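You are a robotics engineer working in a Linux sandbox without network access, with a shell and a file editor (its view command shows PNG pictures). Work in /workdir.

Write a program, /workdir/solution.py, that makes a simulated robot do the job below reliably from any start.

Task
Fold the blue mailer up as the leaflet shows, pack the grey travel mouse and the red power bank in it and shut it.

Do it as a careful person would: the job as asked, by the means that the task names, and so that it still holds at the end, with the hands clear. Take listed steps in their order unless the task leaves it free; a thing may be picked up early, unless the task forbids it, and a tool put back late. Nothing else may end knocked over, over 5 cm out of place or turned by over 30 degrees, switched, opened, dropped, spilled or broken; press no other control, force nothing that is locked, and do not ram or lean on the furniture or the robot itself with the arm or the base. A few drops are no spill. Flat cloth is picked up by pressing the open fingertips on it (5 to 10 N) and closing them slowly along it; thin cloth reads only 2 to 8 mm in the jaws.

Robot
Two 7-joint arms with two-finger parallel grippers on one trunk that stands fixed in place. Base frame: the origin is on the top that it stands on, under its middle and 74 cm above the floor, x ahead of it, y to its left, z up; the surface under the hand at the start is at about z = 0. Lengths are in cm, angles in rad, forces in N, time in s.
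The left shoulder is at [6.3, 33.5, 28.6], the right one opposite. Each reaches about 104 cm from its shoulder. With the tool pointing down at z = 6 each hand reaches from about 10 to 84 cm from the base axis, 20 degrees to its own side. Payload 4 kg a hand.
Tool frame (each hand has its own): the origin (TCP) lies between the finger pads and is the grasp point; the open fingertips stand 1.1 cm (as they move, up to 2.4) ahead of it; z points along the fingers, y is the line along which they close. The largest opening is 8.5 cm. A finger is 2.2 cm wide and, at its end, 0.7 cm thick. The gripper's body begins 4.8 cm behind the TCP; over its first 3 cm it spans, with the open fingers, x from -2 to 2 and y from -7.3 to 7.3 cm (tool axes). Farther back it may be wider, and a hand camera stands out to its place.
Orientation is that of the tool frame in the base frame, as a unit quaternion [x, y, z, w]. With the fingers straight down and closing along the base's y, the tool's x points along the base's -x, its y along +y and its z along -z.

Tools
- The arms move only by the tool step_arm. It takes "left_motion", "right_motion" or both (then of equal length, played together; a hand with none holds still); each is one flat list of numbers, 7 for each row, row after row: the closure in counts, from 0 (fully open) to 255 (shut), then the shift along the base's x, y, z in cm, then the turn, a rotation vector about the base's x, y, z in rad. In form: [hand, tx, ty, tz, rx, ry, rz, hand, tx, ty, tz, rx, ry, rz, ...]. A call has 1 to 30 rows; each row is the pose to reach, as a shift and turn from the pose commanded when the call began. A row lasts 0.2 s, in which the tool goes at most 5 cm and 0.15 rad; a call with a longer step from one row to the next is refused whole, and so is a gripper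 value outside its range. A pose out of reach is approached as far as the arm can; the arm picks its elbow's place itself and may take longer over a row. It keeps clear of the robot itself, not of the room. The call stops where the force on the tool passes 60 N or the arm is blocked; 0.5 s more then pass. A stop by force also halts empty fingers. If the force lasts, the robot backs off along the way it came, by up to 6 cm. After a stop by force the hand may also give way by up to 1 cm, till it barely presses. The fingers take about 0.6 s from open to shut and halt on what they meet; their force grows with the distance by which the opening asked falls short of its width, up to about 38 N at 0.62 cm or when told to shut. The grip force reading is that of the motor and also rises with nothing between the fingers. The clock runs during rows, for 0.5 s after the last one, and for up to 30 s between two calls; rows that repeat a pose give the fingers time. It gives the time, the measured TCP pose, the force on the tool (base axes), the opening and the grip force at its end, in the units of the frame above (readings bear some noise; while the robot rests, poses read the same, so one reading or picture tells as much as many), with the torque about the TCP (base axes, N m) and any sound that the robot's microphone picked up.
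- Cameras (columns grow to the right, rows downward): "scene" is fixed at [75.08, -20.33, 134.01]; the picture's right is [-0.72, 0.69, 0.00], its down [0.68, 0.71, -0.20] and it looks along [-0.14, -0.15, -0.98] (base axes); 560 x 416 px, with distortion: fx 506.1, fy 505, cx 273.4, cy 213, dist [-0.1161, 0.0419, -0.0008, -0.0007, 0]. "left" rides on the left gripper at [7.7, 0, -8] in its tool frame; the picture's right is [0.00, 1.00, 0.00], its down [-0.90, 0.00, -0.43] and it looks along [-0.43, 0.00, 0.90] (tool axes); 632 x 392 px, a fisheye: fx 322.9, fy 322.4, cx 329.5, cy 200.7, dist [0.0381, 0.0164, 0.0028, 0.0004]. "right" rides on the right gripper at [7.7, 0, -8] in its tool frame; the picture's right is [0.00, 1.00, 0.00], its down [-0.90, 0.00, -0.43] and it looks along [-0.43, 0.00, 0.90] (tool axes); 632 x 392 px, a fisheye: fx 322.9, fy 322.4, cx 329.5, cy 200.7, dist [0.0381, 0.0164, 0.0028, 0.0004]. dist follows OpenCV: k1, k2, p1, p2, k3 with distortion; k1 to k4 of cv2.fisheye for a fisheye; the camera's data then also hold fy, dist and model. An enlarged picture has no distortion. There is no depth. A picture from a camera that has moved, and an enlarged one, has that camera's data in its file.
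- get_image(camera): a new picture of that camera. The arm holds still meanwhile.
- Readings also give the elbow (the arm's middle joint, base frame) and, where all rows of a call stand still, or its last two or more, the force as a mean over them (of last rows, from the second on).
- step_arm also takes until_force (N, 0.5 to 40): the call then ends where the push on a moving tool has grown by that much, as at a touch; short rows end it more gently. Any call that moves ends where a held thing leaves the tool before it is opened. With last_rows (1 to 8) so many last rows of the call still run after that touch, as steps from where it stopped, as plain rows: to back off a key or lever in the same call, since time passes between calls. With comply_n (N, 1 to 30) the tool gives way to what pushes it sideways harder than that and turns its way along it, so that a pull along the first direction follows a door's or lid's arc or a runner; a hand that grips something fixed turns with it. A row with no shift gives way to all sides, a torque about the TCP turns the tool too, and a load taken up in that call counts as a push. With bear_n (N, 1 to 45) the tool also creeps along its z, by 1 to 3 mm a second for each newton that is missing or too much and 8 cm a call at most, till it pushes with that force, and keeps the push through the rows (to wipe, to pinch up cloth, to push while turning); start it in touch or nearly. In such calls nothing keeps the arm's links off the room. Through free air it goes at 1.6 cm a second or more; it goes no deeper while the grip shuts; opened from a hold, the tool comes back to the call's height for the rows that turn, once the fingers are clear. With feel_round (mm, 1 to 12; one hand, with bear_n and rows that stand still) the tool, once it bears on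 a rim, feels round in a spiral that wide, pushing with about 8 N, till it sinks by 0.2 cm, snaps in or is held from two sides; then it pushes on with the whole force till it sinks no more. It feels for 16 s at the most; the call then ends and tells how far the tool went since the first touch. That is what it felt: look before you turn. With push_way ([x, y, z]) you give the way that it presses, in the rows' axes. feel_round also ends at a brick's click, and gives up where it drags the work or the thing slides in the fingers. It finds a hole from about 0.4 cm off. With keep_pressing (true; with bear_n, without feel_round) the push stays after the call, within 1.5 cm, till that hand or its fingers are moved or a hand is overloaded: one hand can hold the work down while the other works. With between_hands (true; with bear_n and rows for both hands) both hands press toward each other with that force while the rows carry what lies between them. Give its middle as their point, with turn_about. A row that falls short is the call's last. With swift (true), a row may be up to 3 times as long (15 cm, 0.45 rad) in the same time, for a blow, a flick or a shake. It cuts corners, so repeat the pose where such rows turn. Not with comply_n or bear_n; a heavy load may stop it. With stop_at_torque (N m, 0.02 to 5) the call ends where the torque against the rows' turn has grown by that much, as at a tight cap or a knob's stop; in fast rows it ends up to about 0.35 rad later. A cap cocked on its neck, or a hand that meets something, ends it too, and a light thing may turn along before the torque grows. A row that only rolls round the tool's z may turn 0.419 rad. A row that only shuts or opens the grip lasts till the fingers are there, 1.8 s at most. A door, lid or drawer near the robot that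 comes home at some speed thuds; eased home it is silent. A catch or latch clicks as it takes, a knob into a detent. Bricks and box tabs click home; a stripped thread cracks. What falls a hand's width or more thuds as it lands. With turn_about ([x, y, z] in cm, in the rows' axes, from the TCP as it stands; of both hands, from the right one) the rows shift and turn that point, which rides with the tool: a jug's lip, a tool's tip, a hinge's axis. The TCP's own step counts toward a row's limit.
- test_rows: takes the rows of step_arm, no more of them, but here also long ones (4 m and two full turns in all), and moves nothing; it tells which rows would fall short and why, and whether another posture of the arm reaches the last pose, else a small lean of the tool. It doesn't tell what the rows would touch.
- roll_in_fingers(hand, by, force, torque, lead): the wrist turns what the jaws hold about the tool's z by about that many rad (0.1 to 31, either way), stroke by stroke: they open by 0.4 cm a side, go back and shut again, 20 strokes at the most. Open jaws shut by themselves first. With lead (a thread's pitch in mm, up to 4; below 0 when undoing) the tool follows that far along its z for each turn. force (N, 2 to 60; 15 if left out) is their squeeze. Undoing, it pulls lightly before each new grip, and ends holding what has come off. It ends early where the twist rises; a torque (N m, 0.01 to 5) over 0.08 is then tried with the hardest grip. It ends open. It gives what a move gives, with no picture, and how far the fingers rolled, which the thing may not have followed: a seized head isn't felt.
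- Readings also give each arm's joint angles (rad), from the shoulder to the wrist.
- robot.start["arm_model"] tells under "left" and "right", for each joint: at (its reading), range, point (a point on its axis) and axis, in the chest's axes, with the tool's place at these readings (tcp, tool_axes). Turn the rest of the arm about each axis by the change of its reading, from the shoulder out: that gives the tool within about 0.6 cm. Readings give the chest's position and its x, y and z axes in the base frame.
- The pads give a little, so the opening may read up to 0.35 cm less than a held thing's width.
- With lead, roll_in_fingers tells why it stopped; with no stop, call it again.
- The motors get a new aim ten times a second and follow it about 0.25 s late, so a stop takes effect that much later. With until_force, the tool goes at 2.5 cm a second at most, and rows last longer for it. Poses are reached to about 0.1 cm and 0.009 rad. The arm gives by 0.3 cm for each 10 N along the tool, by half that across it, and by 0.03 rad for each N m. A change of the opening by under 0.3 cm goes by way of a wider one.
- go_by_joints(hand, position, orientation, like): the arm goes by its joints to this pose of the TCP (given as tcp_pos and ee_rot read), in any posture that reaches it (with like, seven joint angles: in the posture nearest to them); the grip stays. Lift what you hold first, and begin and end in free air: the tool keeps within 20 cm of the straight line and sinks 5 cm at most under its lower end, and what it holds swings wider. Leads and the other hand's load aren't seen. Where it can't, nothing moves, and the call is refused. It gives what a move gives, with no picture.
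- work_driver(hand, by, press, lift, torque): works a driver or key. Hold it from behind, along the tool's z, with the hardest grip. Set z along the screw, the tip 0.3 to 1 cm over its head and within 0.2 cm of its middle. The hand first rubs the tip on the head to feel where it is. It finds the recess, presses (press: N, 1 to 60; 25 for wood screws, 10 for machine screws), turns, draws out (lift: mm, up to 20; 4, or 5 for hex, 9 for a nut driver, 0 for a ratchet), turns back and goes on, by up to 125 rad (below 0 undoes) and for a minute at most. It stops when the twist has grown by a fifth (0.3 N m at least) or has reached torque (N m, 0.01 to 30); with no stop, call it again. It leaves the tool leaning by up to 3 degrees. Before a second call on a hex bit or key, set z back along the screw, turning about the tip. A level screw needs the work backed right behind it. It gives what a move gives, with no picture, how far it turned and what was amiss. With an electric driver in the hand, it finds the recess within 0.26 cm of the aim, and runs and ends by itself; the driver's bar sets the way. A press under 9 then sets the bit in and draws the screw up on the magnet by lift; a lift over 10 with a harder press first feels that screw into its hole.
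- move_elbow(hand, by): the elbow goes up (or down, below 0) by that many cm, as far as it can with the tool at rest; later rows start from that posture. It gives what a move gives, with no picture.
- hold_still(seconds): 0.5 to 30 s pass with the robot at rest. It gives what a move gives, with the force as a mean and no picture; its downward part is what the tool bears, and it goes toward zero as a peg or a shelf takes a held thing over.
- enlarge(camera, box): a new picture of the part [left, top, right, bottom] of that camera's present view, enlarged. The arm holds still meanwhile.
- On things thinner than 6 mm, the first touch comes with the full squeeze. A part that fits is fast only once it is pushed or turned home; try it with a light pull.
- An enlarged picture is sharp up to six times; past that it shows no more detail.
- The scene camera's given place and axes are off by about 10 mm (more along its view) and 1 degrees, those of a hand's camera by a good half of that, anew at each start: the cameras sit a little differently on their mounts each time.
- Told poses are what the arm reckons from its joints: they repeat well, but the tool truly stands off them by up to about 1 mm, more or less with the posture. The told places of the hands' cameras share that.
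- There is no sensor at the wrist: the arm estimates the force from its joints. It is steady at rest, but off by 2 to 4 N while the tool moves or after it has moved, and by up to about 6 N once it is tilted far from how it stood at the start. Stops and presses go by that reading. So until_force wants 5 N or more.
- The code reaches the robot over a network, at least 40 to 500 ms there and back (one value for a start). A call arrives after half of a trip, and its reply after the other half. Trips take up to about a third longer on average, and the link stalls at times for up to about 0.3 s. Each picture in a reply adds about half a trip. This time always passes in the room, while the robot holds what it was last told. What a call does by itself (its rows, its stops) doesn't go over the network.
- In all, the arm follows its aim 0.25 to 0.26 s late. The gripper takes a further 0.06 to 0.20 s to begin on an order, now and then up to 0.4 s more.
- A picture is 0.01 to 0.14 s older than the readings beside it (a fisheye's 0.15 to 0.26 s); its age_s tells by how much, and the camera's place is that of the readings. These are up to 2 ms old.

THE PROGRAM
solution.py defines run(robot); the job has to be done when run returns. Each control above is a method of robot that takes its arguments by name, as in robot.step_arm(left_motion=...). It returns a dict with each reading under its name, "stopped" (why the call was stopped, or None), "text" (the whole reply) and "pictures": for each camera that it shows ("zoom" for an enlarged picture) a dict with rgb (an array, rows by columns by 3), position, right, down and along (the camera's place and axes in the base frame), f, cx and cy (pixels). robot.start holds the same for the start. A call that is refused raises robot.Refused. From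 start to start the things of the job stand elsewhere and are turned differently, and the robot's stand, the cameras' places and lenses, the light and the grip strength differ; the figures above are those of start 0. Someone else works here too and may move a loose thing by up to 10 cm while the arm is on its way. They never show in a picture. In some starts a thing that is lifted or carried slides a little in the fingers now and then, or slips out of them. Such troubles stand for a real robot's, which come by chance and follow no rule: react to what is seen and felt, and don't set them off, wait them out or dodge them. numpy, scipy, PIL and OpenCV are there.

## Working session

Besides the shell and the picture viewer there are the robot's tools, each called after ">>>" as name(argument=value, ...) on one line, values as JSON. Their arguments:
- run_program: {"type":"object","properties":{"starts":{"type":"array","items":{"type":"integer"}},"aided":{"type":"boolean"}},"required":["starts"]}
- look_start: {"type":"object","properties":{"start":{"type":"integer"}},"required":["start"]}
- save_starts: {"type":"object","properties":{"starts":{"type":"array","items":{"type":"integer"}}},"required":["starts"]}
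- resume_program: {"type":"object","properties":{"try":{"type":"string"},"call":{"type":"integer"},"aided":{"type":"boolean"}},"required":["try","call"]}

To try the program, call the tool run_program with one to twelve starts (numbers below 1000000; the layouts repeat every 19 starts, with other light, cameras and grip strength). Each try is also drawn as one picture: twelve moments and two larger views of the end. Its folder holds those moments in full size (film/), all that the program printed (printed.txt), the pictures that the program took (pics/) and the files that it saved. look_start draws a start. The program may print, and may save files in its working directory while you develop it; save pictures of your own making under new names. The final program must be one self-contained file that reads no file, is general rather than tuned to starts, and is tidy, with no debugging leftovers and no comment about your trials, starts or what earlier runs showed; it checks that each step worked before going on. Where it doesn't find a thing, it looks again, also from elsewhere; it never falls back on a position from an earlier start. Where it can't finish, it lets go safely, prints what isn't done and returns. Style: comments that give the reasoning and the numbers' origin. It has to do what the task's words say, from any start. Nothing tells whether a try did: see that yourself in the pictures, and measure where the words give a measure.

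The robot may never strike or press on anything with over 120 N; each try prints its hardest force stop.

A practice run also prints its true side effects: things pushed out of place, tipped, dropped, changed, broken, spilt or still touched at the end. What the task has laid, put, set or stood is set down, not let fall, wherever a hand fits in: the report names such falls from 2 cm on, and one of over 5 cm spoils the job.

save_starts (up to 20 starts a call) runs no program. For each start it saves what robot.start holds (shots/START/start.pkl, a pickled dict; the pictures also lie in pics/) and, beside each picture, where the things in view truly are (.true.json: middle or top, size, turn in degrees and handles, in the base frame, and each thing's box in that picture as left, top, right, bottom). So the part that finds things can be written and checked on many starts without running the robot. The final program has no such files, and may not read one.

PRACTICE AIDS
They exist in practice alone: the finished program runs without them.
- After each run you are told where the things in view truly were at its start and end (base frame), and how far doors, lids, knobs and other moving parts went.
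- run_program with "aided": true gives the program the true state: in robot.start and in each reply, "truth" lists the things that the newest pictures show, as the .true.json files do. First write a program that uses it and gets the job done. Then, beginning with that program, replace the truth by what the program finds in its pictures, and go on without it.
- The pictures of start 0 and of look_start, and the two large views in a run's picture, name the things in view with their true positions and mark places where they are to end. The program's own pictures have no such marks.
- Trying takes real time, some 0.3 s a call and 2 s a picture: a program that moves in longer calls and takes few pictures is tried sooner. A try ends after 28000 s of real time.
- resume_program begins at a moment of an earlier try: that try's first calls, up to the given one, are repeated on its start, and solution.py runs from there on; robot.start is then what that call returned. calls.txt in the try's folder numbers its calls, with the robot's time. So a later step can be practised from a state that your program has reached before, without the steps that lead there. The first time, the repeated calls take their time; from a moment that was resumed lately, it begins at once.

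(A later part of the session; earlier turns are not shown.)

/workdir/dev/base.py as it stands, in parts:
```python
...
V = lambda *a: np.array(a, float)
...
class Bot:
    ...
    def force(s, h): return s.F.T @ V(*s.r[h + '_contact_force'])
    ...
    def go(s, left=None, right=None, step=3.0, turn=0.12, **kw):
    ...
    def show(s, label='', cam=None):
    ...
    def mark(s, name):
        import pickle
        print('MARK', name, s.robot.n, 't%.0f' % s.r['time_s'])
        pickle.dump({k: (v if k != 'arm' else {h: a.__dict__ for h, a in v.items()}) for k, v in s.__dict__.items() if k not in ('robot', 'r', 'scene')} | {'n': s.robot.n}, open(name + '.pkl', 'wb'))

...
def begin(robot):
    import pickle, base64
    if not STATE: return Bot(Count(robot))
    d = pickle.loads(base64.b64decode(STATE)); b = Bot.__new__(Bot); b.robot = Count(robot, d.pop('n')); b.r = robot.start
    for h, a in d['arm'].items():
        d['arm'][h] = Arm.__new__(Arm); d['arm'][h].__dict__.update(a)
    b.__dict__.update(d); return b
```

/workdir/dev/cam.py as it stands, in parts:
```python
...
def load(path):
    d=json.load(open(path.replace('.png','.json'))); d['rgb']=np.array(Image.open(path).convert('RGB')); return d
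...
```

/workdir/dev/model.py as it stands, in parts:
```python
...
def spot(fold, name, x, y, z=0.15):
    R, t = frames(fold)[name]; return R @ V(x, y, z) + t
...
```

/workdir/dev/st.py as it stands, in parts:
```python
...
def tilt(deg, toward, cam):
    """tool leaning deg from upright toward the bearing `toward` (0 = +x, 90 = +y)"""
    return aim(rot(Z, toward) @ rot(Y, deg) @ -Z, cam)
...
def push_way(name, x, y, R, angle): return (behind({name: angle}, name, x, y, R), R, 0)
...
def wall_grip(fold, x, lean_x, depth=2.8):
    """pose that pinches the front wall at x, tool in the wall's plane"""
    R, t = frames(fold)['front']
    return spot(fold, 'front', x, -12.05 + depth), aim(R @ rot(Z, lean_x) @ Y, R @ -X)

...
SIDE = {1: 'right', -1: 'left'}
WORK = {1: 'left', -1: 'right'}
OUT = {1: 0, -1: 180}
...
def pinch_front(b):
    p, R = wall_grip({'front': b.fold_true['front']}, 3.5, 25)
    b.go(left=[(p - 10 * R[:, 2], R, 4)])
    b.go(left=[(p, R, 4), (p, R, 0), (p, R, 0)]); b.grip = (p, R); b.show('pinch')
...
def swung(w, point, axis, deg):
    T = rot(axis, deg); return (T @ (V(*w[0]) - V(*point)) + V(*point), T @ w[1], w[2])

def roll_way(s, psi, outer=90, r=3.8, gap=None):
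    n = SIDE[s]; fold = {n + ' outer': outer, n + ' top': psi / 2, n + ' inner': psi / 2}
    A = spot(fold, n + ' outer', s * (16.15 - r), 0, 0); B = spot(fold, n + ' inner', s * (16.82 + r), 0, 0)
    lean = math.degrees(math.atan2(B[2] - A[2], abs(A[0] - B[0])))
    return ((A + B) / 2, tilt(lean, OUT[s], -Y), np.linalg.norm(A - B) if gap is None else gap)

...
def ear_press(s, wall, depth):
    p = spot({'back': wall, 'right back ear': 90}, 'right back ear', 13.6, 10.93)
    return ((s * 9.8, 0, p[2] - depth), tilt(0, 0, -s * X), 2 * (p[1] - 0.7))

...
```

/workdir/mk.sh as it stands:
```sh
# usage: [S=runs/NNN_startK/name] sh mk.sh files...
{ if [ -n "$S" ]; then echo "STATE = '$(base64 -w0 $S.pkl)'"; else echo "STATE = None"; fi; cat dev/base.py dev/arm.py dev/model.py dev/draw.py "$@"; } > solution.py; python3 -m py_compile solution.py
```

View /workdir/pics/s.png

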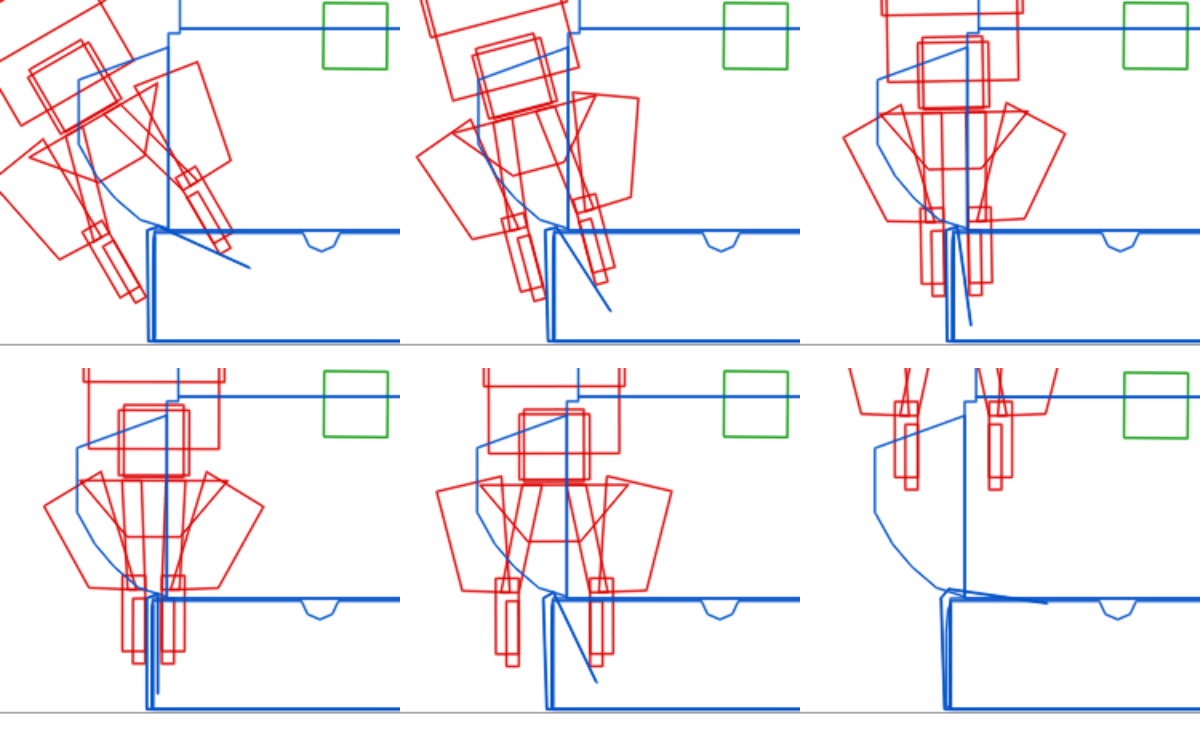

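View /workdir/start0/pics/000_scene.png

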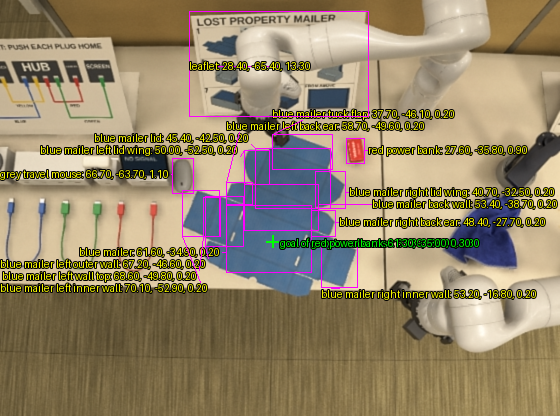

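```bash
cd /workdir && python3 -c "
import json,glob
f=sorted(glob.glob('shots/17/**/*scene.true.json',recursive=True))[0]
d=json.load(open(f))
d=d if isinstance(d,list) else d.get('things',d)
for t in d:
    if any(k in t['name'] for k in ('left outer','left wall top','left inner','goal','tuck','lid')) or t['name']=='blue mailer': print(json.dumps(t))
"; ls shots/17 shots/17/pics
```

```text
{"name": "blue mailer", "centre": [49.7, -31.3, 0.2], "size": [19.6, 11.8, 0.3], "yaw": 147.0, "tilt": 0, "foot_top_z": [0.0, 0.3], "box": [279, 189, 384, 274]}
{"name": "blue mailer left lid wing", "centre": [49.2, -52.5, 0.2], "handles": [[50.4, -54.7, 0.2]], "moves": "turns", "axis": [-0.54, -0.84, 0.0], "pivot": [47.3, -51.0, 0.2], "now": 0.0, "shut_open": [90.0, 0.0], "box": [234, 155, 272, 197]}
{"name": "blue mailer tuck flap", "centre": [35.3, -53.6, 0.2], "handles": [[34.2, -55.3, 0.2]], "moves": "turns", "axis": [-0.84, 0.54, 0.0], "pivot": [36.8, -51.2, 0.2], "now": -0.0, "shut_open": [90.0, 0.0], "box": [247, 107, 320, 152]}
{"name": "blue mailer lid", "centre": [39.9, -46.4, 0.2], "moves": "turns", "axis": [-0.84, 0.54, 0.0], "pivot": [43.1, -41.6, 0.2], "now": -0.0, "shut_open": [90.0, 0.0], "box": [251, 124, 344, 196]}
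shots/17:
pics
start.pkl

shots/17/pics:
000_left.json
000_left.png
000_left.true.json
000_right.json
000_right.png
000_right.true.json
000_scene.json
000_scene.png
000_scene.true.json
```

View /workdir/runs/027_start17/pics/146_zoom.png

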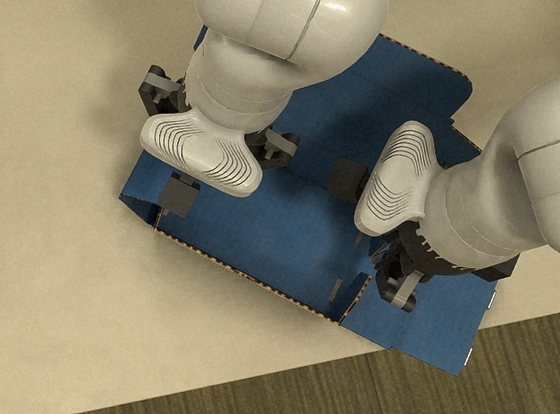

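```bash
cd /workdir && python3 -c "
import json,glob,numpy as np
for k in range(19):
  for c in ('scene',):
    d=json.load(open('shots/%d/pics/000_%s.true.json'%(k,c)))
    d=d if isinstance(d,list) else d.get('things',d)
    T={t['name']:t for t in d}
    if k==0:
      for t in d:
        if any(k in t['name'] for k in ('left outer','left wall top','left inner','goal')) : print(json.dumps(t))
    m=T.get('blue mailer')
    if not m: continue
    a=np.radians(m['yaw']); ex=np.array([np.cos(a),np.sin(a),0])
    out=[]
    for n in ('left outer wall','left wall top','left inner wall','right outer wall','right wall top','right inner wall'):
      t=T.get('blue mailer '+n)
      if t: out.append('%s p%.2f z%.2f c%.2f'%(n[0]+n.split()[1][0],(np.array(t['pivot'])-m['centre'])@ex,t['pivot'][2],(np.array(t['centre'])-m['centre'])@ex))
    print(k,m['size'],' | '.join(out))
"
```

```text
{"name": "blue mailer left outer wall", "centre": [67.2, -46.6, 0.2], "moves": "turns", "axis": [-0.91, -0.42, 0.0], "pivot": [65.8, -43.8, 0.2], "now": -0.0, "shut_open": [90.0, 0.0], "box": [205, 196, 243, 246]}
{"name": "blue mailer left wall top", "centre": [68.6, -49.8, 0.2], "moves": "turns", "axis": [-0.91, -0.42, 0.0], "pivot": [68.5, -49.5, 0.2], "now": 0.0, "shut_open": [90.0, 0.0], "box": [203, 197, 220, 236]}
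{"name": "blue mailer left inner wall", "centre": [70.1, -52.9, 0.2], "handles": [[71.1, -55.0, 0.2]], "moves": "turns", "axis": [-0.91, -0.42, 0.0], "pivot": [68.8, -50.1, 0.2], "now": 0.0, "shut_open": [90.0, 0.0], "box": [182, 190, 219, 236]}
0 [19.6, 11.8, 0.3] lo p-9.84 z0.20 c-12.97 | lw p-16.15 z0.20 c-16.46 | li p-16.82 z0.20 c-19.91 | ri p16.78 z0.20 c19.95
1 [19.6, 11.8, 0.3] ro p9.84 z0.20 c13.02 | rw p16.13 z0.20 c16.49 | ri p16.77 z0.20 c19.95
2 [19.6, 11.8, 0.3] ro p9.82 z0.20 c13.02 | rw p16.16 z0.20 c16.47 | ri p16.86 z0.20 c19.96
3 [19.6, 11.8, 0.3] lo p-9.87 z0.20 c-12.98 | ro p9.82 z0.20 c12.98 | rw p16.09 z0.20 c16.45 | ri p16.81 z0.20 c19.91
4 [19.6, 11.8, 0.3] lo p-9.85 z0.20 c-13.01 | lw p-16.17 z0.20 c-16.53 | ri p16.79 z0.20 c19.89
5 [19.6, 11.8, 0.3] lo p-9.78 z0.20 c-13.06 | lw p-16.20 z0.20 c-16.48 | rw p16.12 z0.20 c16.48 | ri p16.76 z0.20 c19.90
6 [19.6, 11.8, 0.3] ro p9.86 z0.20 c13.00 | rw p16.14 z0.20 c16.50 | ri p16.81 z0.20 c19.95
7 [19.6, 11.8, 0.3] lo p-9.88 z0.20 c-13.01 | lw p-16.14 z0.20 c-16.55 | li p-16.87 z0.20 c-19.97 | ro p9.75 z0.20 c12.98 | rw p16.11 z0.20 c16.43 | ri p16.74 z0.20 c19.85
8 [19.6, 11.8, 0.3] ro p9.93 z0.20 c13.06 | rw p16.14 z0.20 c16.50 | ri p16.82 z0.20 c19.95
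9 [19.6, 11.8, 0.3] ro p9.82 z0.20 c12.98 | rw p16.07 z0.20 c16.43 | ri p16.79 z0.20 c19.87
10 [19.6, 11.8, 0.3] ro p9.87 z0.20 c12.99 | rw p16.20 z0.20 c16.48 | ri p16.84 z0.20 c19.96
11 [19.6, 11.8, 0.3] lo p-9.84 z0.20 c-13.04 | lw p-16.10 z0.20 c-16.46 | li p-16.82 z0.20 c-19.88
12 [19.6, 11.8, 0.3] lo p-9.85 z0.20 c-13.05 | lw p-16.13 z0.20 c-16.54 | li p-16.83 z0.20 c-19.92 | rw p16.13 z0.20 c16.44 | ri p16.83 z0.20 c19.92
13 [19.6, 11.8, 0.3] lo p-9.82 z0.20 c-12.96 | lw p-16.12 z0.20 c-16.48 | ro p9.88 z0.20 c12.96 | rw p16.18 z0.20 c16.54 | ri p16.82 z0.20 c19.90
14 [19.6, 11.8, 0.3] ro p9.85 z0.20 c13.01 | rw p16.17 z0.20 c16.53 | ri p16.81 z0.20 c19.97
15 [19.6, 11.8, 0.3] rw p16.12 z0.20 c16.48 | ri p16.76 z0.20 c19.90
16 [19.6, 11.8, 0.3] ro p9.86 z0.20 c12.98 | rw p16.11 z0.20 c16.53 | ri p16.81 z0.20 c19.94
17 [19.6, 11.8, 0.3] ro p9.85 z0.20 c13.04 | rw p16.14 z0.20 c16.50 | ri p16.87 z0.20 c19.92
18 [19.6, 11.8, 0.3] ro p9.79 z0.20 c13.04 | rw p16.20 z0.20 c16.56 | ri p16.78 z0.20 c19.94
```

```bash
cd /workdir
cat > dev/e.py <<'E'
def st_roll(b, s):
    h = WORK[s]; name = SIDE[s] + ' outer'
    b.go(**{h: [push_way(name, s * 16.5, 0, tilt(70, OUT[s], -Y), a) for a in (55, 70, 86)]}, step=1)
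    p, R, g = roll_way(s, 40, r=3.2)
    b.go(**{h: [(p + V(s * 1.5, 0, 0), R, g)]}, step=1); b.show('open')
    for part in (((40, 3.2), (60, 3.2)), ((75, 3.2), (90, 3.2)), ((105, 3.4), (120, 3.7)), ((135, 4), (150, 4.3)), ((165, 4.6), (178, 4.8))):
        ok = b.go(**{h: [roll_way(s, a, r=r) for a, r in part]}, step=0.7, until_force=25); b.show('roll%d' % part[-1][0])
        if not ok: return
    b.go(**{h: [roll_way(s, 180, r=4.9, gap=0.7)] * 3}); b.show('squeeze')
    b.go(**{h: [roll_way(s, 180, r=5.7, gap=0.7)] * 2}, step=0.3); b.show('down')
    p, R, g = roll_way(s, 180, r=5.5, gap=4)
    b.go(**{h: [(p, R, g)] * 2}); b.show('opened')
    b.go(**{h: [(p + 10 * Z, R, g)]}); b.show('up')
    p, R, g = ear_press(-s, 92, -5)
    b.go(**{WORK[-s]: [(p, R, g)]}); b.show('free', 'scene')
def run(robot):
    b = begin(robot)
    st_roll(b, -1); b.mark('rolled')
E
S=runs/027_start17/stood sh mk.sh dev/st.py dev/e.py
```

```text
(no output)
```

>>> resume_program(try="027_start17", call=98, aided=true)

```text
start 17: the program ran to its end; ended at 239 s after 13 calls; force stops 0; side effects: none; picture: runs/028_start17/film.png
truly, at the start (base frame, cm): blue mailer middle [49.7, -31.3, 0.2], turned 147.0 degrees; grey travel mouse middle [61.4, -70.6, 1.1], turned 25.0 degrees; blue mailer inside top [49.4, -31.7, 0.3], turned 147.0 degrees; red power bank middle [27.0, -33.6, 0.9], turned 0.0 degrees; leaflet middle [36.2, -74.2, 13.3], turned 137.0 degrees; blue mailer right front ear middle [44.3, -17.3, 0.2], turned to -0.0 degrees (shut 90.0, open 0.0); blue mailer left lid wing middle [49.2, -52.5, 0.2], turned to 0.0 degrees (shut 90.0, open 0.0); blue mailer front wall middle [54.6, -23.8, 0.2], turned to 0.0 degrees (shut 90.0,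 open 0.0); blue mailer tuck flap middle [35.3, -53.6, 0.2], turned to -0.0 degrees (shut 90.0, open 0.0); blue mailer lid middle [39.9, -46.4, 0.2], turned to -0.0 degrees (shut 90.0, open 0.0); blue mailer left back ear middle [55.0, -45.4, 0.2], turned to 0.0 degrees (shut 90.0, open 0.0); blue mailer right outer wall middle [38.7, -24.3, 0.2], turned to -0.0 degrees (shut 90.0, open 0.0); blue mailer right wall top middle [35.8, -22.4, 0.2], turned to 0.0 degrees (shut 90.0, open 0.0); blue mailer right inner wall middle [32.9, -20.6, 0.2], turned to 0.0 degrees (shut 90.0, open 0.0); blue mailer back wall middle [44.8, -39.0, 0.2], turned to -0.0 degrees (shut 90.0, open 0.0); blue mailer left front ear middle [64.7, -30.4, 0.2], turned to -0.0 degrees (shut 90.0, open 0.0)
truly, at the end (base frame, cm): blue mailer middle [46.2, -21.5, 0.2], turned 95.0 degrees; grey travel mouse middle [61.4, -70.6, 1.1], turned 25.0 degrees; blue mailer inside top [45.8, -21.5, 0.3], turned 95.0 degrees; red power bank middle [16.4, -31.9, 0.9], turned 20.0 degrees; blue mailer left inner wall middle [47.2, -32.5, 7.2], turned to 61.2 degrees (shut 90.0, open 0.0); blue mailer left wall top middle [47.5, -35.3, 5.4], turned to 39.7 degrees (shut 90.0, open 0.0); blue mailer right lid wing middle [36.1, -11.3, 11.8], turned to 0.0 degrees (shut 90.0, open 0.0); blue mailer right front ear middle [49.4, -11.1, 3.7], turned to 78.3 degrees (shut 90.0, open 0.0); blue mailer left lid wing middle [38.1, -33.3, 11.8], turned to 0.0 degrees (shut 90.0, open 0.0); blue mailer right back ear middle [41.1, -11.9, 3.7], turned to 77.4 degrees (shut 90.0, open 0.0); blue mailer left back ear middle [43.0, -31.6, 3.7], turned to 84.2 degrees (shut 90.0, open 0.0); blue mailer left front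 ear middle [51.2, -31.0, 3.7], turned to 80.9 degrees (shut 90.0, open 0.0); blue mailer left outer wall middle [47.3, -33.3, 2.6], turned to 50.6 degrees (shut 90.0, open 0.0); blue mailer right outer wall middle [45.0, -8.5, 0.2], turned to 0.7 degrees (shut 90.0, open 0.0); blue mailer lid middle [37.1, -22.3, 11.8], turned to -1.1 degrees (shut 90.0, open 0.0); blue mailer right wall top middle [44.7, -5.1, 0.2], turned to 1.0 degrees (shut 90.0, open 0.0)
truly, parts that move: blue mailer right front ear turns from 90 (shut) to 0 (open) degrees: -0 at the start, -0 to 85.7 on the way, 78.3 at the end; blue mailer left lid wing turns from 90 (shut) to 0 (open) degrees: 0 at the start, 0 to 0 on the way, 0 at the end; blue mailer front wall turns from 90 (shut) to 0 (open) degrees: 0 at the start, 0 to 92.3 on the way, 91.3 at the end; blue mailer tuck flap turns from 90 (shut) to 0 (open) degrees: -0 at the start, -0 to -0 on the way, -0 at the end; blue mailer lid turns from 90 (shut) to 0 (open) degrees: -0 at the start, -3.8 to -0 on the way, -1.1 at the end; blue mailer left back ear turns from 90 (shut) to 0 (open) degrees: 0 at the start, 0 to 90 on the way, 84.2 at the end; blue mailer right outer wall turns from 90 (shut) to 0 (open) degrees: -0 at the start, -0 to 1.6 on the way, 0.7 at the end; blue mailer right wall top turns from 90 (shut) to 0 (open) degrees: 0 at the start, 0 to 1.1 on the way, 1 at the end
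  elbow n -29.35200248705359
open: lbe=90 lfe=90 liw=5 low=90 lwt=6 |M 0.0,0.0,0.4 y+0 t2 |R -10.3,0.1,6.5 F-3,1,0 g6.9 s-47 q86,-11,70,38
roll60: liw=10 lwt=42 rfe=86 |M 0.0,0.0,0.2 y+0 t0 |R -8.4,0.1,6.1 F-2,2,1 g6.5 s-43 q94,-10,60,36
roll90: liw=15 lwt=68 |M 0.0,0.0,0.2 y+0 t0 |R -8.1,0.1,5.2 F-2,1,4 g5.3 s-36 q101,-8,50,30
roll120: liw=43 lwt=73 |M 0.0,0.0,0.2 y+0 t0 |R -7.9,0.1,4.0 F-0,1,4 g4.6 s-27 q106,-4,41,21
roll150: bw=90 liw=75 |M 0.0,0.0,0.2 y+0 t0 |R -8.3,0.1,2.5 F0,1,4 g3.2 s-17 q110,2,34,8
roll178: liw=106 lwt=70 |M 0.1,-0.0,0.2 y+0 t0 |R -9.3,0.0,2.0 F3,3,11 g1.3 s-7 q112,11,31,-8
squeeze: liw=111 |M 0.0,0.0,0.2 y+0 t0 |R -9.5,-0.0,1.9 F0,1,8 g1.0 s-6 q112,11,31,-9
down:  |M 0.0,0.0,0.2 y+0 t0 |R -9.5,-0.1,1.3 F0,2,12 g0.9 s-6 q112,12,30,-9
opened: liw=99 low=89 lwt=64 |M 0.0,0.0,0.2 y+0 t0 |R -9.4,0.1,0.9 F1,1,2 g4.0 s-7 q113,11,29,-9
up: lbe=87 lfe=88 liw=61 low=51 lwt=40 l=-4 rbe=81 rfe=81 |M -0.4,0.1,0.3 y+0 t1 |R -9.5,0.1,11.0 F-1,-1,0 g4.0 s-7 q108,8,46,-6
free: lbe=84 lfe=81 l=-1 rbe=77 rfe=78 |M -0.4,0.1,0.2 y+0 t0 |L 9.8,-0.0,10.0 F-0,-3,0 g1.8 s-2 q69,-3,64,39
MARK rolled 111 t238
```

```bash
cd /workdir && cat > dev/e.py <<'E'
def roll_way(s, top, inner, r, ro=None, outer=90, gap=None):
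    n = SIDE[s]; fold = {n + ' outer': outer, n + ' top': top, n + ' inner': inner}
    A = spot(fold, n + ' outer', s * (16.15 - (ro or r)), 0, 0); B = spot(fold, n + ' inner', s * (16.82 + r), 0, 0)
    lean = math.degrees(math.atan2(B[2] - A[2], abs(A[0] - B[0])))
    return ((A + B) / 2, tilt(lean, OUT[s], -Y), np.linalg.norm(A - B) if gap is None else gap)
def st_roll(b, s):
    h = WORK[s]; name = SIDE[s] + ' outer'
    b.go(**{h: [push_way(name, s * 16.5, 0, tilt(70, OUT[s], -Y), a) for a in (55, 70, 86)]}, step=1)
    p, R, g = roll_way(s, 30, 10, 3.2)
    b.go(**{h: [(p + V(s * 1.5, 0, 0), R, g)]}, step=1); b.show('open')
    for part in (((30, 10, 3.2), (50, 10, 2.5), (70, 10, 1.8)), ((85, 12, 1.4), (100, 12, 1.2)), ((110, 15, 1.2),), ((100, 45, 2), (95, 60, 3)), ((92, 75, 3.6), (90, 88, 4))):
        ok = b.go(**{h: [roll_way(s, *a) for a in part]}, step=0.5); b.show('roll%d' % sum(part[-1][:2]))
        if not ok: return
    b.go(**{h: [roll_way(s, 90, 90, 4, gap=0.7)] * 3}); b.show('squeeze')
    p, R, g = roll_way(s, 90, 90, 4, gap=4)
    b.go(**{h: [(p, R, g)] * 2}); b.show('opened')
    b.go(**{h: [(p + 10 * Z, R, g)]}); b.show('up')
    p, R, g = ear_press(-s, 92, -5)
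    b.go(**{WORK[-s]: [(p, R, g)]}); b.show('free', 'scene')
def run(robot):
    b = begin(robot)
    st_roll(b, -1); b.mark('rolled')
E
S=runs/027_start17/stood sh mk.sh dev/st.py dev/e.py
```

```text
(no output)
```

>>> resume_program(try="027_start17", call=98, aided=true)

```text
start 17: the program ran to its end; ended at 231 s after 6 calls; force stops 1, the hardest at 63 N; side effects: lost box right front ear is still touched; lost box right back ear is still touched; lost box left side is still touched; lost box left inner is still touched; lost box lid is still touched; picture: runs/029_start17/film.png
truly, at the start (base frame, cm): blue mailer middle [49.7, -31.3, 0.2], turned 147.0 degrees; grey travel mouse middle [61.4, -70.6, 1.1], turned 25.0 degrees; blue mailer inside top [49.4, -31.7, 0.3], turned 147.0 degrees; red power bank middle [27.0, -33.6, 0.9], turned 0.0 degrees; leaflet middle [36.2, -74.2, 13.3], turned 137.0 degrees; blue mailer right front ear middle [44.3, -17.3, 0.2], turned to -0.0 degrees (shut 90.0, open 0.0); blue mailer left lid wing middle [49.2, -52.5, 0.2], turned to 0.0 degrees (shut 90.0, open 0.0); blue mailer front wall middle [54.6, -23.8, 0.2], turned to 0.0 degrees (shut 90.0, open 0.0); blue mailer tuck flap middle [35.3, -53.6, 0.2], turned to -0.0 degrees (shut 90.0, open 0.0); blue mailer lid middle [39.9, -46.4, 0.2], turned to -0.0 degrees (shut 90.0, open 0.0); blue mailer left back ear middle [55.0, -45.4, 0.2], turned to 0.0 degrees (shut 90.0, open 0.0); blue mailer right outer wall middle [38.7, -24.3, 0.2], turned to -0.0 degrees (shut 90.0, open 0.0); blue mailer right wall top middle [35.8, -22.4, 0.2], turned to 0.0 degrees (shut 90.0, open 0.0); blue mailer right inner wall middle [32.9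, -20.6, 0.2], turned to 0.0 degrees (shut 90.0, open 0.0); blue mailer back wall middle [44.8, -39.0, 0.2], turned to -0.0 degrees (shut 90.0, open 0.0); blue mailer left front ear middle [64.7, -30.4, 0.2], turned to -0.0 degrees (shut 90.0, open 0.0)
truly, at the end (base frame, cm): blue mailer middle [46.3, -20.9, 0.2], turned 95.0 degrees; grey travel mouse middle [61.4, -70.6, 1.1], turned 25.0 degrees; blue mailer inside top [45.9, -21.0, 0.3], turned 95.0 degrees; red power bank middle [16.4, -31.9, 0.9], turned 20.0 degrees; blue mailer left wall top middle [47.2, -30.5, 6.5], turned to 75.5 degrees (shut 90.0, open 0.0); blue mailer left inner wall middle [46.8, -27.1, 6.5], turned to 17.1 degrees (shut 90.0, open 0.0); blue mailer right front ear middle [48.5, -11.0, 3.1], turned to 86.2 degrees (shut 90.0, open 0.0); blue mailer right back ear middle [42.1, -11.6, 3.2], turned to 85.6 degrees (shut 90.0, open 0.0); blue mailer left outer wall middle [47.2, -30.8, 3.3], turned to 89.1 degrees (shut 90.0, open 0.0); blue mailer left back ear middle [43.9, -30.7, 3.2], turned to 89.5 degrees (shut 90.0, open 0.0); blue mailer left front ear middle [50.3, -30.1, 3.1], turned to 89.5 degrees (shut 90.0, open 0.0); blue mailer left lid wing middle [41.1, -32.5, 12.3], turned to 0.0 degrees (shut 90.0, open 0.0); blue mailer right outer wall middle [45.1, -8.0, 0.2], turned to 0.3 degrees (shut 90.0, open 0.0); blue mailer right lid wing middle [39.1, -10.5, 12.3], turned to 0.0 degrees (shut 90.0, open 0.0); blue mailer right wall top middle [44.7, -4.5, 0.2], turned to 1.1 degrees (shut 90.0, open 0.0); blue mailer lid middle [40.1, -21.5, 12.2], turned to -2.3 degrees (shut 90.0, open 0.0)
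truly, parts that move: blue mailer right front ear turns from 90 (shut) to 0 (open) degrees: -0 at the start, -0 to 86.2 on the way, 86.2 at the end; blue mailer left lid wing turns from 90 (shut) to 0 (open) degrees: 0 at the start, 0 to 0 on the way, 0 at the end; blue mailer front wall turns from 90 (shut) to 0 (open) degrees: 0 at the start, 0 to 92.3 on the way, 92.3 at the end; blue mailer tuck flap turns from 90 (shut) to 0 (open) degrees: -0 at the start, -0 to -0 on the way, -0 at the end; blue mailer lid turns from 90 (shut) to 0 (open) degrees: -0 at the start, -2.4 to -0 on the way, -2.3 at the end; blue mailer left back ear turns from 90 (shut) to 0 (open) degrees: 0 at the start, 0 to 90 on the way, 89.5 at the end; blue mailer right outer wall turns from 90 (shut) to 0 (open) degrees: -0 at the start, -0 to 1.9 on the way, 0.3 at the end; blue mailer right wall top turns from 90 (shut) to 0 (open) degrees: 0 at the start, 0 to 1.1 on the way, 1.1 at the end
  elbow n -29.146941520509486
open: lbe=90 lfe=90 liw=6 low=90 lwt=8 rfe=85 |M 0.0,0.0,0.5 y+0 t2 |R -10.3,0.1,6.5 F-4,1,-0 g6.8 s-46 q87,-11,69,38
roll80: liw=10 lwt=62 |M 0.1,-0.0,0.2 y+0 t0 |R -8.6,0.1,6.0 F-0,2,3 g3.6 s-35 q100,-8,52,29
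roll112: liw=18 lwt=75 |M 0.2,-0.0,0.2 y+0 t0 |R -8.8,0.0,6.2 F1,4,16 g2.2 s-22 q108,-1,41,14
roll125:  |M 0.2,-0.0,0.2 y+0 t0 |R -8.8,0.0,6.4 F2,5,20 g2.1 s-16 q109,3,39,5
  STOP stopped in row 5 (right hand): the force on the tool passed its limit at 63 N (the readings are from after the stop); the commanded pose is now the measured one
roll155: l=-2 |M 0.2,-0.0,0.2 y+0 t0 |R -8.7,-0.0,6.5 F-2,3,8 g2.1 s-14 q110,6,39,0
MARK rolled 104 t231
```

```bash
cd /workdir && python3 -c "
import json,glob,numpy as np,collections
C=collections.defaultdict(list)
for k in range(19):
  T={}
  for c in ('scene','left','right'):
    d=json.load(open('shots/%d/pics/000_%s.true.json'%(k,c)))
    d=d if isinstance(d,list) else d.get('things',d)
    T.update({t['name']:t for t in d})
  m=T.get('blue mailer')
  if not m: continue
  a=np.radians(m['yaw']); F=np.array([[np.cos(a),np.sin(a),0],[-np.sin(a),np.cos(a),0]])
  for n,t in T.items():
    if n.startswith('blue mailer ') and 'pivot' in t:
      f=lambda p:F@(np.array(p)-m['centre'])
      C[n[12:]].append(np.r_[f(t['centre']),f(t['pivot']),f(t['handles'][0]) if 'handles' in t else (0,0)])
for n,v in sorted(C.items()): print('%-18s'%n,len(v),np.round(np.mean(v,0),2))
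"; ls start0/pics pics | head -60
```

```text
back wall          17 [-0.02  9.08 -0.02  5.91  0.    0.  ]
front wall         1 [-0.02 -8.96 -0.02 -5.85  0.    0.  ]
left back ear      15 [-12.12   8.9   -9.5    9.12 -14.2    8.52]
left front ear     2 [-12.1   -8.91  -9.48  -9.16 -14.17  -8.51]
left inner wall    4 [-19.92  -0.04 -16.84  -0.06 -22.27  -0.05]
left lid wing      19 [-11.07  18.    -8.73  17.77 -13.33  19.21]
left outer wall    8 [-1.301e+01 -2.000e-02 -9.840e+00  1.000e-02  0.000e+00  0.000e+00]
left wall top      7 [-1.650e+01 -1.000e-02 -1.615e+01 -1.000e-02  0.000e+00  0.000e+00]
lid                19 [-2.000e-02  1.794e+01 -1.000e-02  1.220e+01  0.000e+00  0.000e+00]
right back ear     14 [12.11  8.95  9.47  9.14 14.17  8.54]
right front ear    14 [12.13 -8.89  9.5  -9.09 14.2  -8.51]
right inner wall   18 [19.92  0.05 16.8   0.05 22.24  0.06]
right lid wing     15 [10.99 18.03  8.67 17.79 13.27 19.24]
right outer wall   13 [13.01  0.03  9.84  0.02  0.    0.  ]
right wall top     16 [16.49  0.04 16.14  0.04  0.    0.  ]
tuck flap          18 [-0.05 26.48 -0.04 23.67 -0.04 28.49]
pics:
grip.png
leaf.png
rect.png
s.png
s2.png
sheet0.png
sheet1.png

start0/pics:
000_left.json
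000_left.png
000_right.json
000_right.png
000_scene.json
000_scene.png
```

View /workdir/runs/029_start17/film.png

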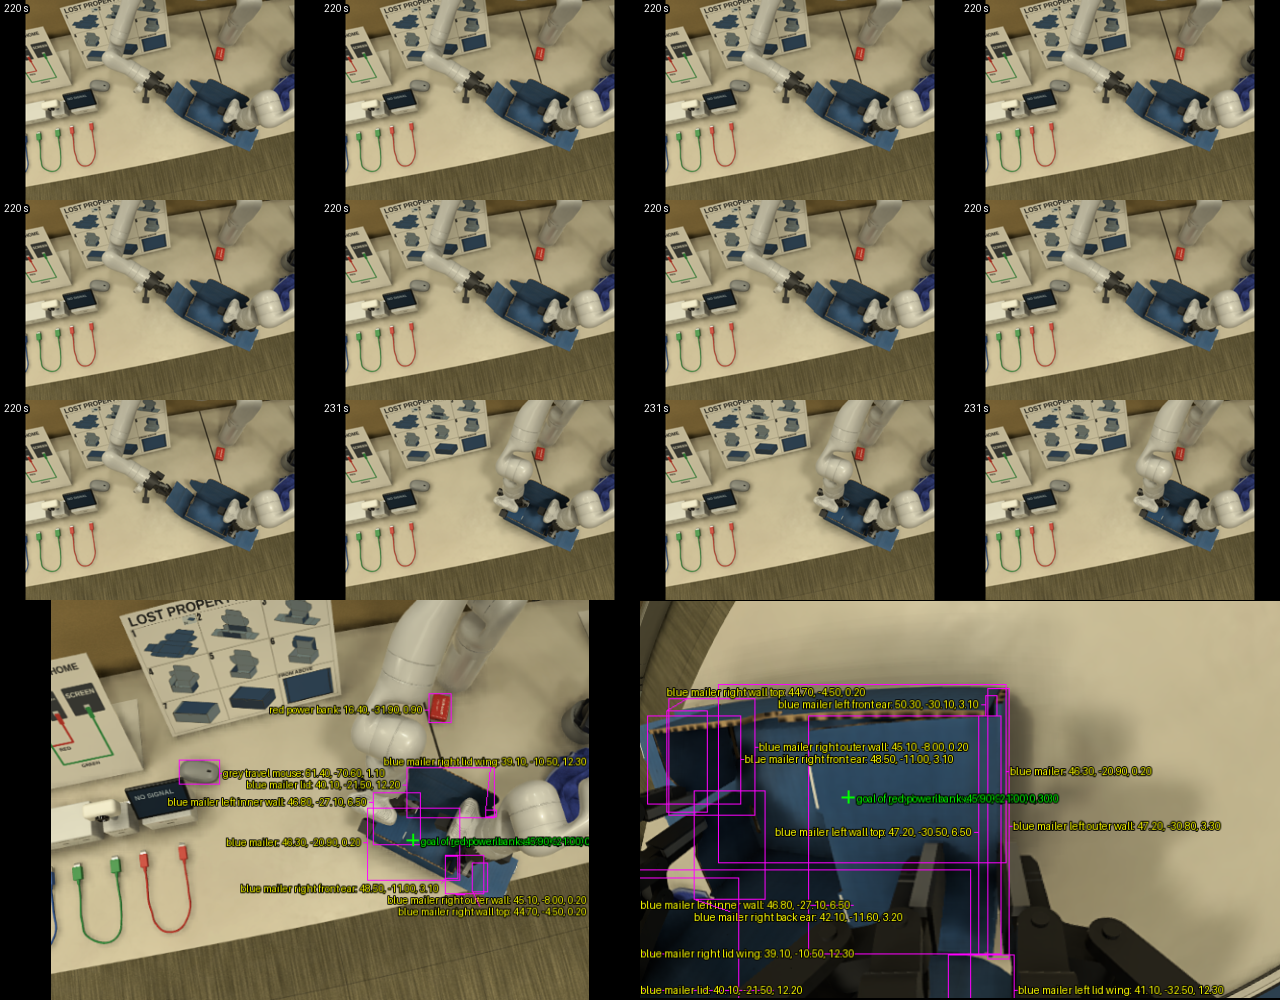

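```bash
cd /workdir && python3 - <<'E'
s=open('dev/e.py').read()
s=s.replace("    h = WORK[s]; name = SIDE[s] + ' outer'\n","    h = WORK[s]; name = SIDE[s] + ' outer'\n    b.go(**{WORK[-s]: [ear_press(-s, 88, 0.6)] * 2}, step=0.3); b.show('w88')\n")
s=s.replace("        if not ok: return\n","        if not ok or b.force(h)[2] > 30: return\n")
s=s.replace("b.show('squeeze')","b.show('squeeze', h)").replace("sum(part[-1][:2]))","sum(part[-1][:2]), h)")
open('dev/e.py','w').write(s)
E
S=runs/027_start17/stood sh mk.sh dev/st.py dev/e.py
```

```text
(no output)
```

>>> resume_program(try="027_start17", call=98, aided=true)

```text
start 17: the program ran to its end; ended at 240 s after 19 calls; force stops 0; side effects: none; picture: runs/030_start17/film.png
truly, at the start (base frame, cm): blue mailer middle [49.7, -31.3, 0.2], turned 147.0 degrees; grey travel mouse middle [61.4, -70.6, 1.1], turned 25.0 degrees; blue mailer inside top [49.4, -31.7, 0.3], turned 147.0 degrees; red power bank middle [27.0, -33.6, 0.9], turned 0.0 degrees; leaflet middle [36.2, -74.2, 13.3], turned 137.0 degrees; blue mailer right front ear middle [44.3, -17.3, 0.2], turned to -0.0 degrees (shut 90.0, open 0.0); blue mailer left lid wing middle [49.2, -52.5, 0.2], turned to 0.0 degrees (shut 90.0, open 0.0); blue mailer front wall middle [54.6, -23.8, 0.2], turned to 0.0 degrees (shut 90.0, open 0.0); blue mailer tuck flap middle [35.3, -53.6, 0.2], turned to -0.0 degrees (shut 90.0, open 0.0); blue mailer lid middle [39.9, -46.4, 0.2], turned to -0.0 degrees (shut 90.0, open 0.0); blue mailer left back ear middle [55.0, -45.4, 0.2], turned to 0.0 degrees (shut 90.0, open 0.0); blue mailer right outer wall middle [38.7, -24.3, 0.2], turned to -0.0 degrees (shut 90.0, open 0.0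); blue mailer right wall top middle [35.8, -22.4, 0.2], turned to 0.0 degrees (shut 90.0, open 0.0); blue mailer right inner wall middle [32.9, -20.6, 0.2], turned to 0.0 degrees (shut 90.0, open 0.0); blue mailer back wall middle [44.8, -39.0, 0.2], turned to -0.0 degrees (shut 90.0, open 0.0); blue mailer left front ear middle [64.7, -30.4, 0.2], turned to -0.0 degrees (shut 90.0, open 0.0)
truly, at the end (base frame, cm): blue mailer middle [44.7, -6.3, 0.2], turned 96.0 degrees; grey travel mouse middle [61.4, -70.6, 1.1], turned 25.0 degrees; blue mailer inside top [44.3, -6.4, 0.3], turned 96.0 degrees; red power bank middle [16.4, -31.9, 0.9], turned 20.0 degrees; blue mailer left inner wall middle [46.4, -22.5, 7.9], turned to 1.1 degrees (shut 90.0, open 0.0); blue mailer left front ear middle [49.8, -15.7, 3.7], turned to 80.6 degrees (shut 90.0, open 0.0); blue mailer left back ear middle [41.5, -16.5, 3.8], turned to 83.9 degrees (shut 90.0, open 0.0); blue mailer lid middle [35.2, -7.3, 11.6], turned to -1.1 degrees (shut 90.0, open 0.0); blue mailer left lid wing middle [36.3, -18.3, 11.7], turned to 0.0 degrees (shut 90.0, open 0.0); blue mailer left wall top middle [46.2, -20.4, 5.2], turned to 1.5 degrees (shut 90.0, open 0.0); blue mailer left outer wall middle [46.0, -18.1, 2.6], turned to 49.5 degrees (shut 90.0, open 0.0); blue mailer front wall middle [51.3, -5.6, 3.2], turned to 76.2 degrees (shut 90.0, open 0.0); blue mailer back wall middle [37.9, -7.0, 3.2], turned to 72.9 degrees (shut 90.0, open 0.0); blue mailer tuck flap middle [32.5, -7.6, 19.7], turned to 0.4 degrees (shut 90.0, open 0.0); blue mailer right front ear middle [47.7, 3.9, 3.7], turned to 83.6 degrees (shut 90.0, open 0.0); blue mailer right back ear middle [39.3, 3.0, 3.8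], turned to 82.5 degrees (shut 90.0, open 0.0)
truly, parts that move: blue mailer right front ear turns from 90 (shut) to 0 (open) degrees: -0 at the start, -0 to 118 on the way, 83.6 at the end; blue mailer left lid wing turns from 90 (shut) to 0 (open) degrees: 0 at the start, 0 to 0 on the way, 0 at the end; blue mailer front wall turns from 90 (shut) to 0 (open) degrees: 0 at the start, 0 to 92.2 on the way, 76.2 at the end; blue mailer tuck flap turns from 90 (shut) to 0 (open) degrees: -0 at the start, -0 to 0.4 on the way, 0.4 at the end; blue mailer lid turns from 90 (shut) to 0 (open) degrees: -0 at the start, -1.3 to -0 on the way, -1.1 at the end; blue mailer left back ear turns from 90 (shut) to 0 (open) degrees: 0 at the start, 0 to 90 on the way, 83.9 at the end; blue mailer right outer wall turns from 90 (shut) to 0 (open) degrees: -0 at the start, -0 to 6.5 on the way, 0 at the end; blue mailer right wall top turns from 90 (shut) to 0 (open) degrees: 0 at the start, 0 to 1.1 on the way, 1.1 at the end
  elbow n -30.12274887854693
w88: fw=90 lbe=84 lfe=86 |M 0.0,0.0,0.2 y+0 t0 |L 9.7,-0.2,5.0 F-2,-2,6 g2.7 s-2 q71,-4,58,40
  elbow n -29.125728317073893
open: lbe=90 lfe=90 low=90 rbe=89 rfe=90 row=6 |M 0.0,0.0,1.3 y+0 t7 |R -10.3,0.1,6.5 F-4,3,0 g6.8 s-46 q87,-11,69,38
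roll80: bw=89 rbe=112 rfe=115 row=0 |M 2.5,0.1,0.2 y+1 t0 |R -8.8,0.1,5.8 F-3,2,-0 g3.5 s-35 q100,-7,52,29
roll112: rfe=117 |M 2.7,0.1,0.2 y+1 t0 |R -9.0,0.1,5.7 F-4,1,4 g2.1 s-22 q108,-0,41,13
roll125: liw=6 lwt=8 rbe=113 |M 2.8,0.1,0.2 y+1 t0 |R -9.0,0.1,5.5 F-2,0,0 g1.9 s-16 q109,4,38,4
roll155: bw=75 fw=76 lbe=84 lfe=81 liw=2 low=56 lwt=2 l=-1 rbe=83 rfe=84 |M 12.5,0.1,0.2 y+0 t0 |L 9.8,-0.0,4.6 F-1,-1,0 g2.6 s-2 q71,-4,58,40 |R -8.9,0.1,3.6 F-0,-0,1 g2.2 s-13 q111,8,34,-2
roll178: bw=73 low=46 |M 14.6,0.3,0.2 y+1 t0 |R -9.4,0.1,2.4 F-0,0,1 g1.1 s-8 q112,13,32,-11
squeeze:  |M 14.7,0.3,0.2 y+1 t0 |R -9.4,0.1,2.5 F-1,0,1 g0.7 s-8 q112,14,32,-11
opened: low=50 |M 14.9,0.3,0.2 y+1 t0 |R -9.4,0.1,2.5 F0,1,1 g4.0 s-8 q112,14,32,-11
up:  |M 14.9,0.3,0.2 y+1 t0 |R -9.5,0.1,12.5 F-0,-0,1 g4.0 s-8 q107,9,48,-7
free:  |M 14.9,0.3,0.2 y+1 t0 |L 9.8,-0.0,9.9 F-1,-2,-0 g1.9 s-2 q69,-3,63,39
MARK rolled 117 t240
```

```bash
cd /workdir
cat > dev/e.py <<'E'
def roll_way(s, top, inner, r, ro=None, outer=90, gap=None):
    n = SIDE[s]; fold = {n + ' outer': outer, n + ' top': top, n + ' inner': inner}
    A = spot(fold, n + ' outer', s * (16.15 - (ro or r)), 0, 0); B = spot(fold, n + ' inner', s * (16.82 + r), 0, 0)
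    lean = math.degrees(math.atan2(B[2] - A[2], abs(A[0] - B[0])))
    return ((A + B) / 2, tilt(lean, OUT[s], -Y), np.linalg.norm(A - B) if gap is None else gap)
def st_under_left(b):
    R = tilt(50, 180, -Y)
    b.go(right=[((-26, 0, 12), R, 0), ((-26, 0, 1.2), R, 0)])
    pinch_front(b)
    p, Rg = wall_grip({'front': 88}, 3.5, 25); b.grip = (p, Rg)
    b.go(left=[(p, Rg, 0)], step=0.7); b.show('upright')
    b.go(left=[swung((*b.grip, 0), (22.5, 0, 0), Y, 6)], step=1); b.show('lifted', 'scene')
    b.go(right=[((-20.8, 0, 1.2), R, 0)], step=1.5); b.show('under')
    b.go(left=[(p - 0.5 * Z, Rg, 0)], step=0.7); b.show('down')
def st_raise(b, s):
    h = WORK[s]; name = SIDE[s] + ' outer'
    for part in (((20, 20.5, 53), (30, 20.5, 60), (45, 20.5, 70)), ((60, 20, 70), (75, 18, 70), (86, 16.5, 70))):
        b.go(**{h: [push_way(name, s * x, 0, tilt(l, OUT[s], -Y), a) for a, x, l in part]}, step=1); b.show('raise')
def st_roll(b, s):
    h = WORK[s]; name = SIDE[s] + ' outer'
    p, R, g = roll_way(s, 30, 10, 3.5)
    b.go(**{h: [(p + V(s * 1.8, 0, 0), R, g)]}, step=1); b.show('open')
    for part in (((30, 10, 3.5), (50, 10, 3.5), (70, 10, 3.5)), ((85, 12, 3.5), (90, 20, 3.5)), ((90, 45, 3.6), (90, 60, 3.8)), ((90, 75, 4), (90, 88, 4))):
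        ok = b.go(**{h: [roll_way(s, *a) for a in part]}, step=0.5); b.show('roll%d' % sum(part[-1][:2]))
        if not ok or b.force(h)[2] > 25: return
    b.go(**{h: [roll_way(s, 90, 90, 4, gap=0.7)] * 3}); b.show('squeeze', h)
    p, R, g = roll_way(s, 90, 90, 4, gap=4)
    b.go(**{h: [(p, R, g)] * 2}); b.show('opened')
    b.go(**{h: [(p + 10 * Z, R, g)]}); b.show('up', h)
def run(robot):
    b = begin(robot)
    st_under_left(b); st_raise(b, -1); b.mark('raised')
    st_roll(b, -1); b.mark('rolled')
E
S=runs/025_start17/ears2 sh mk.sh dev/st.py dev/e.py
```

```text
(no output)
```

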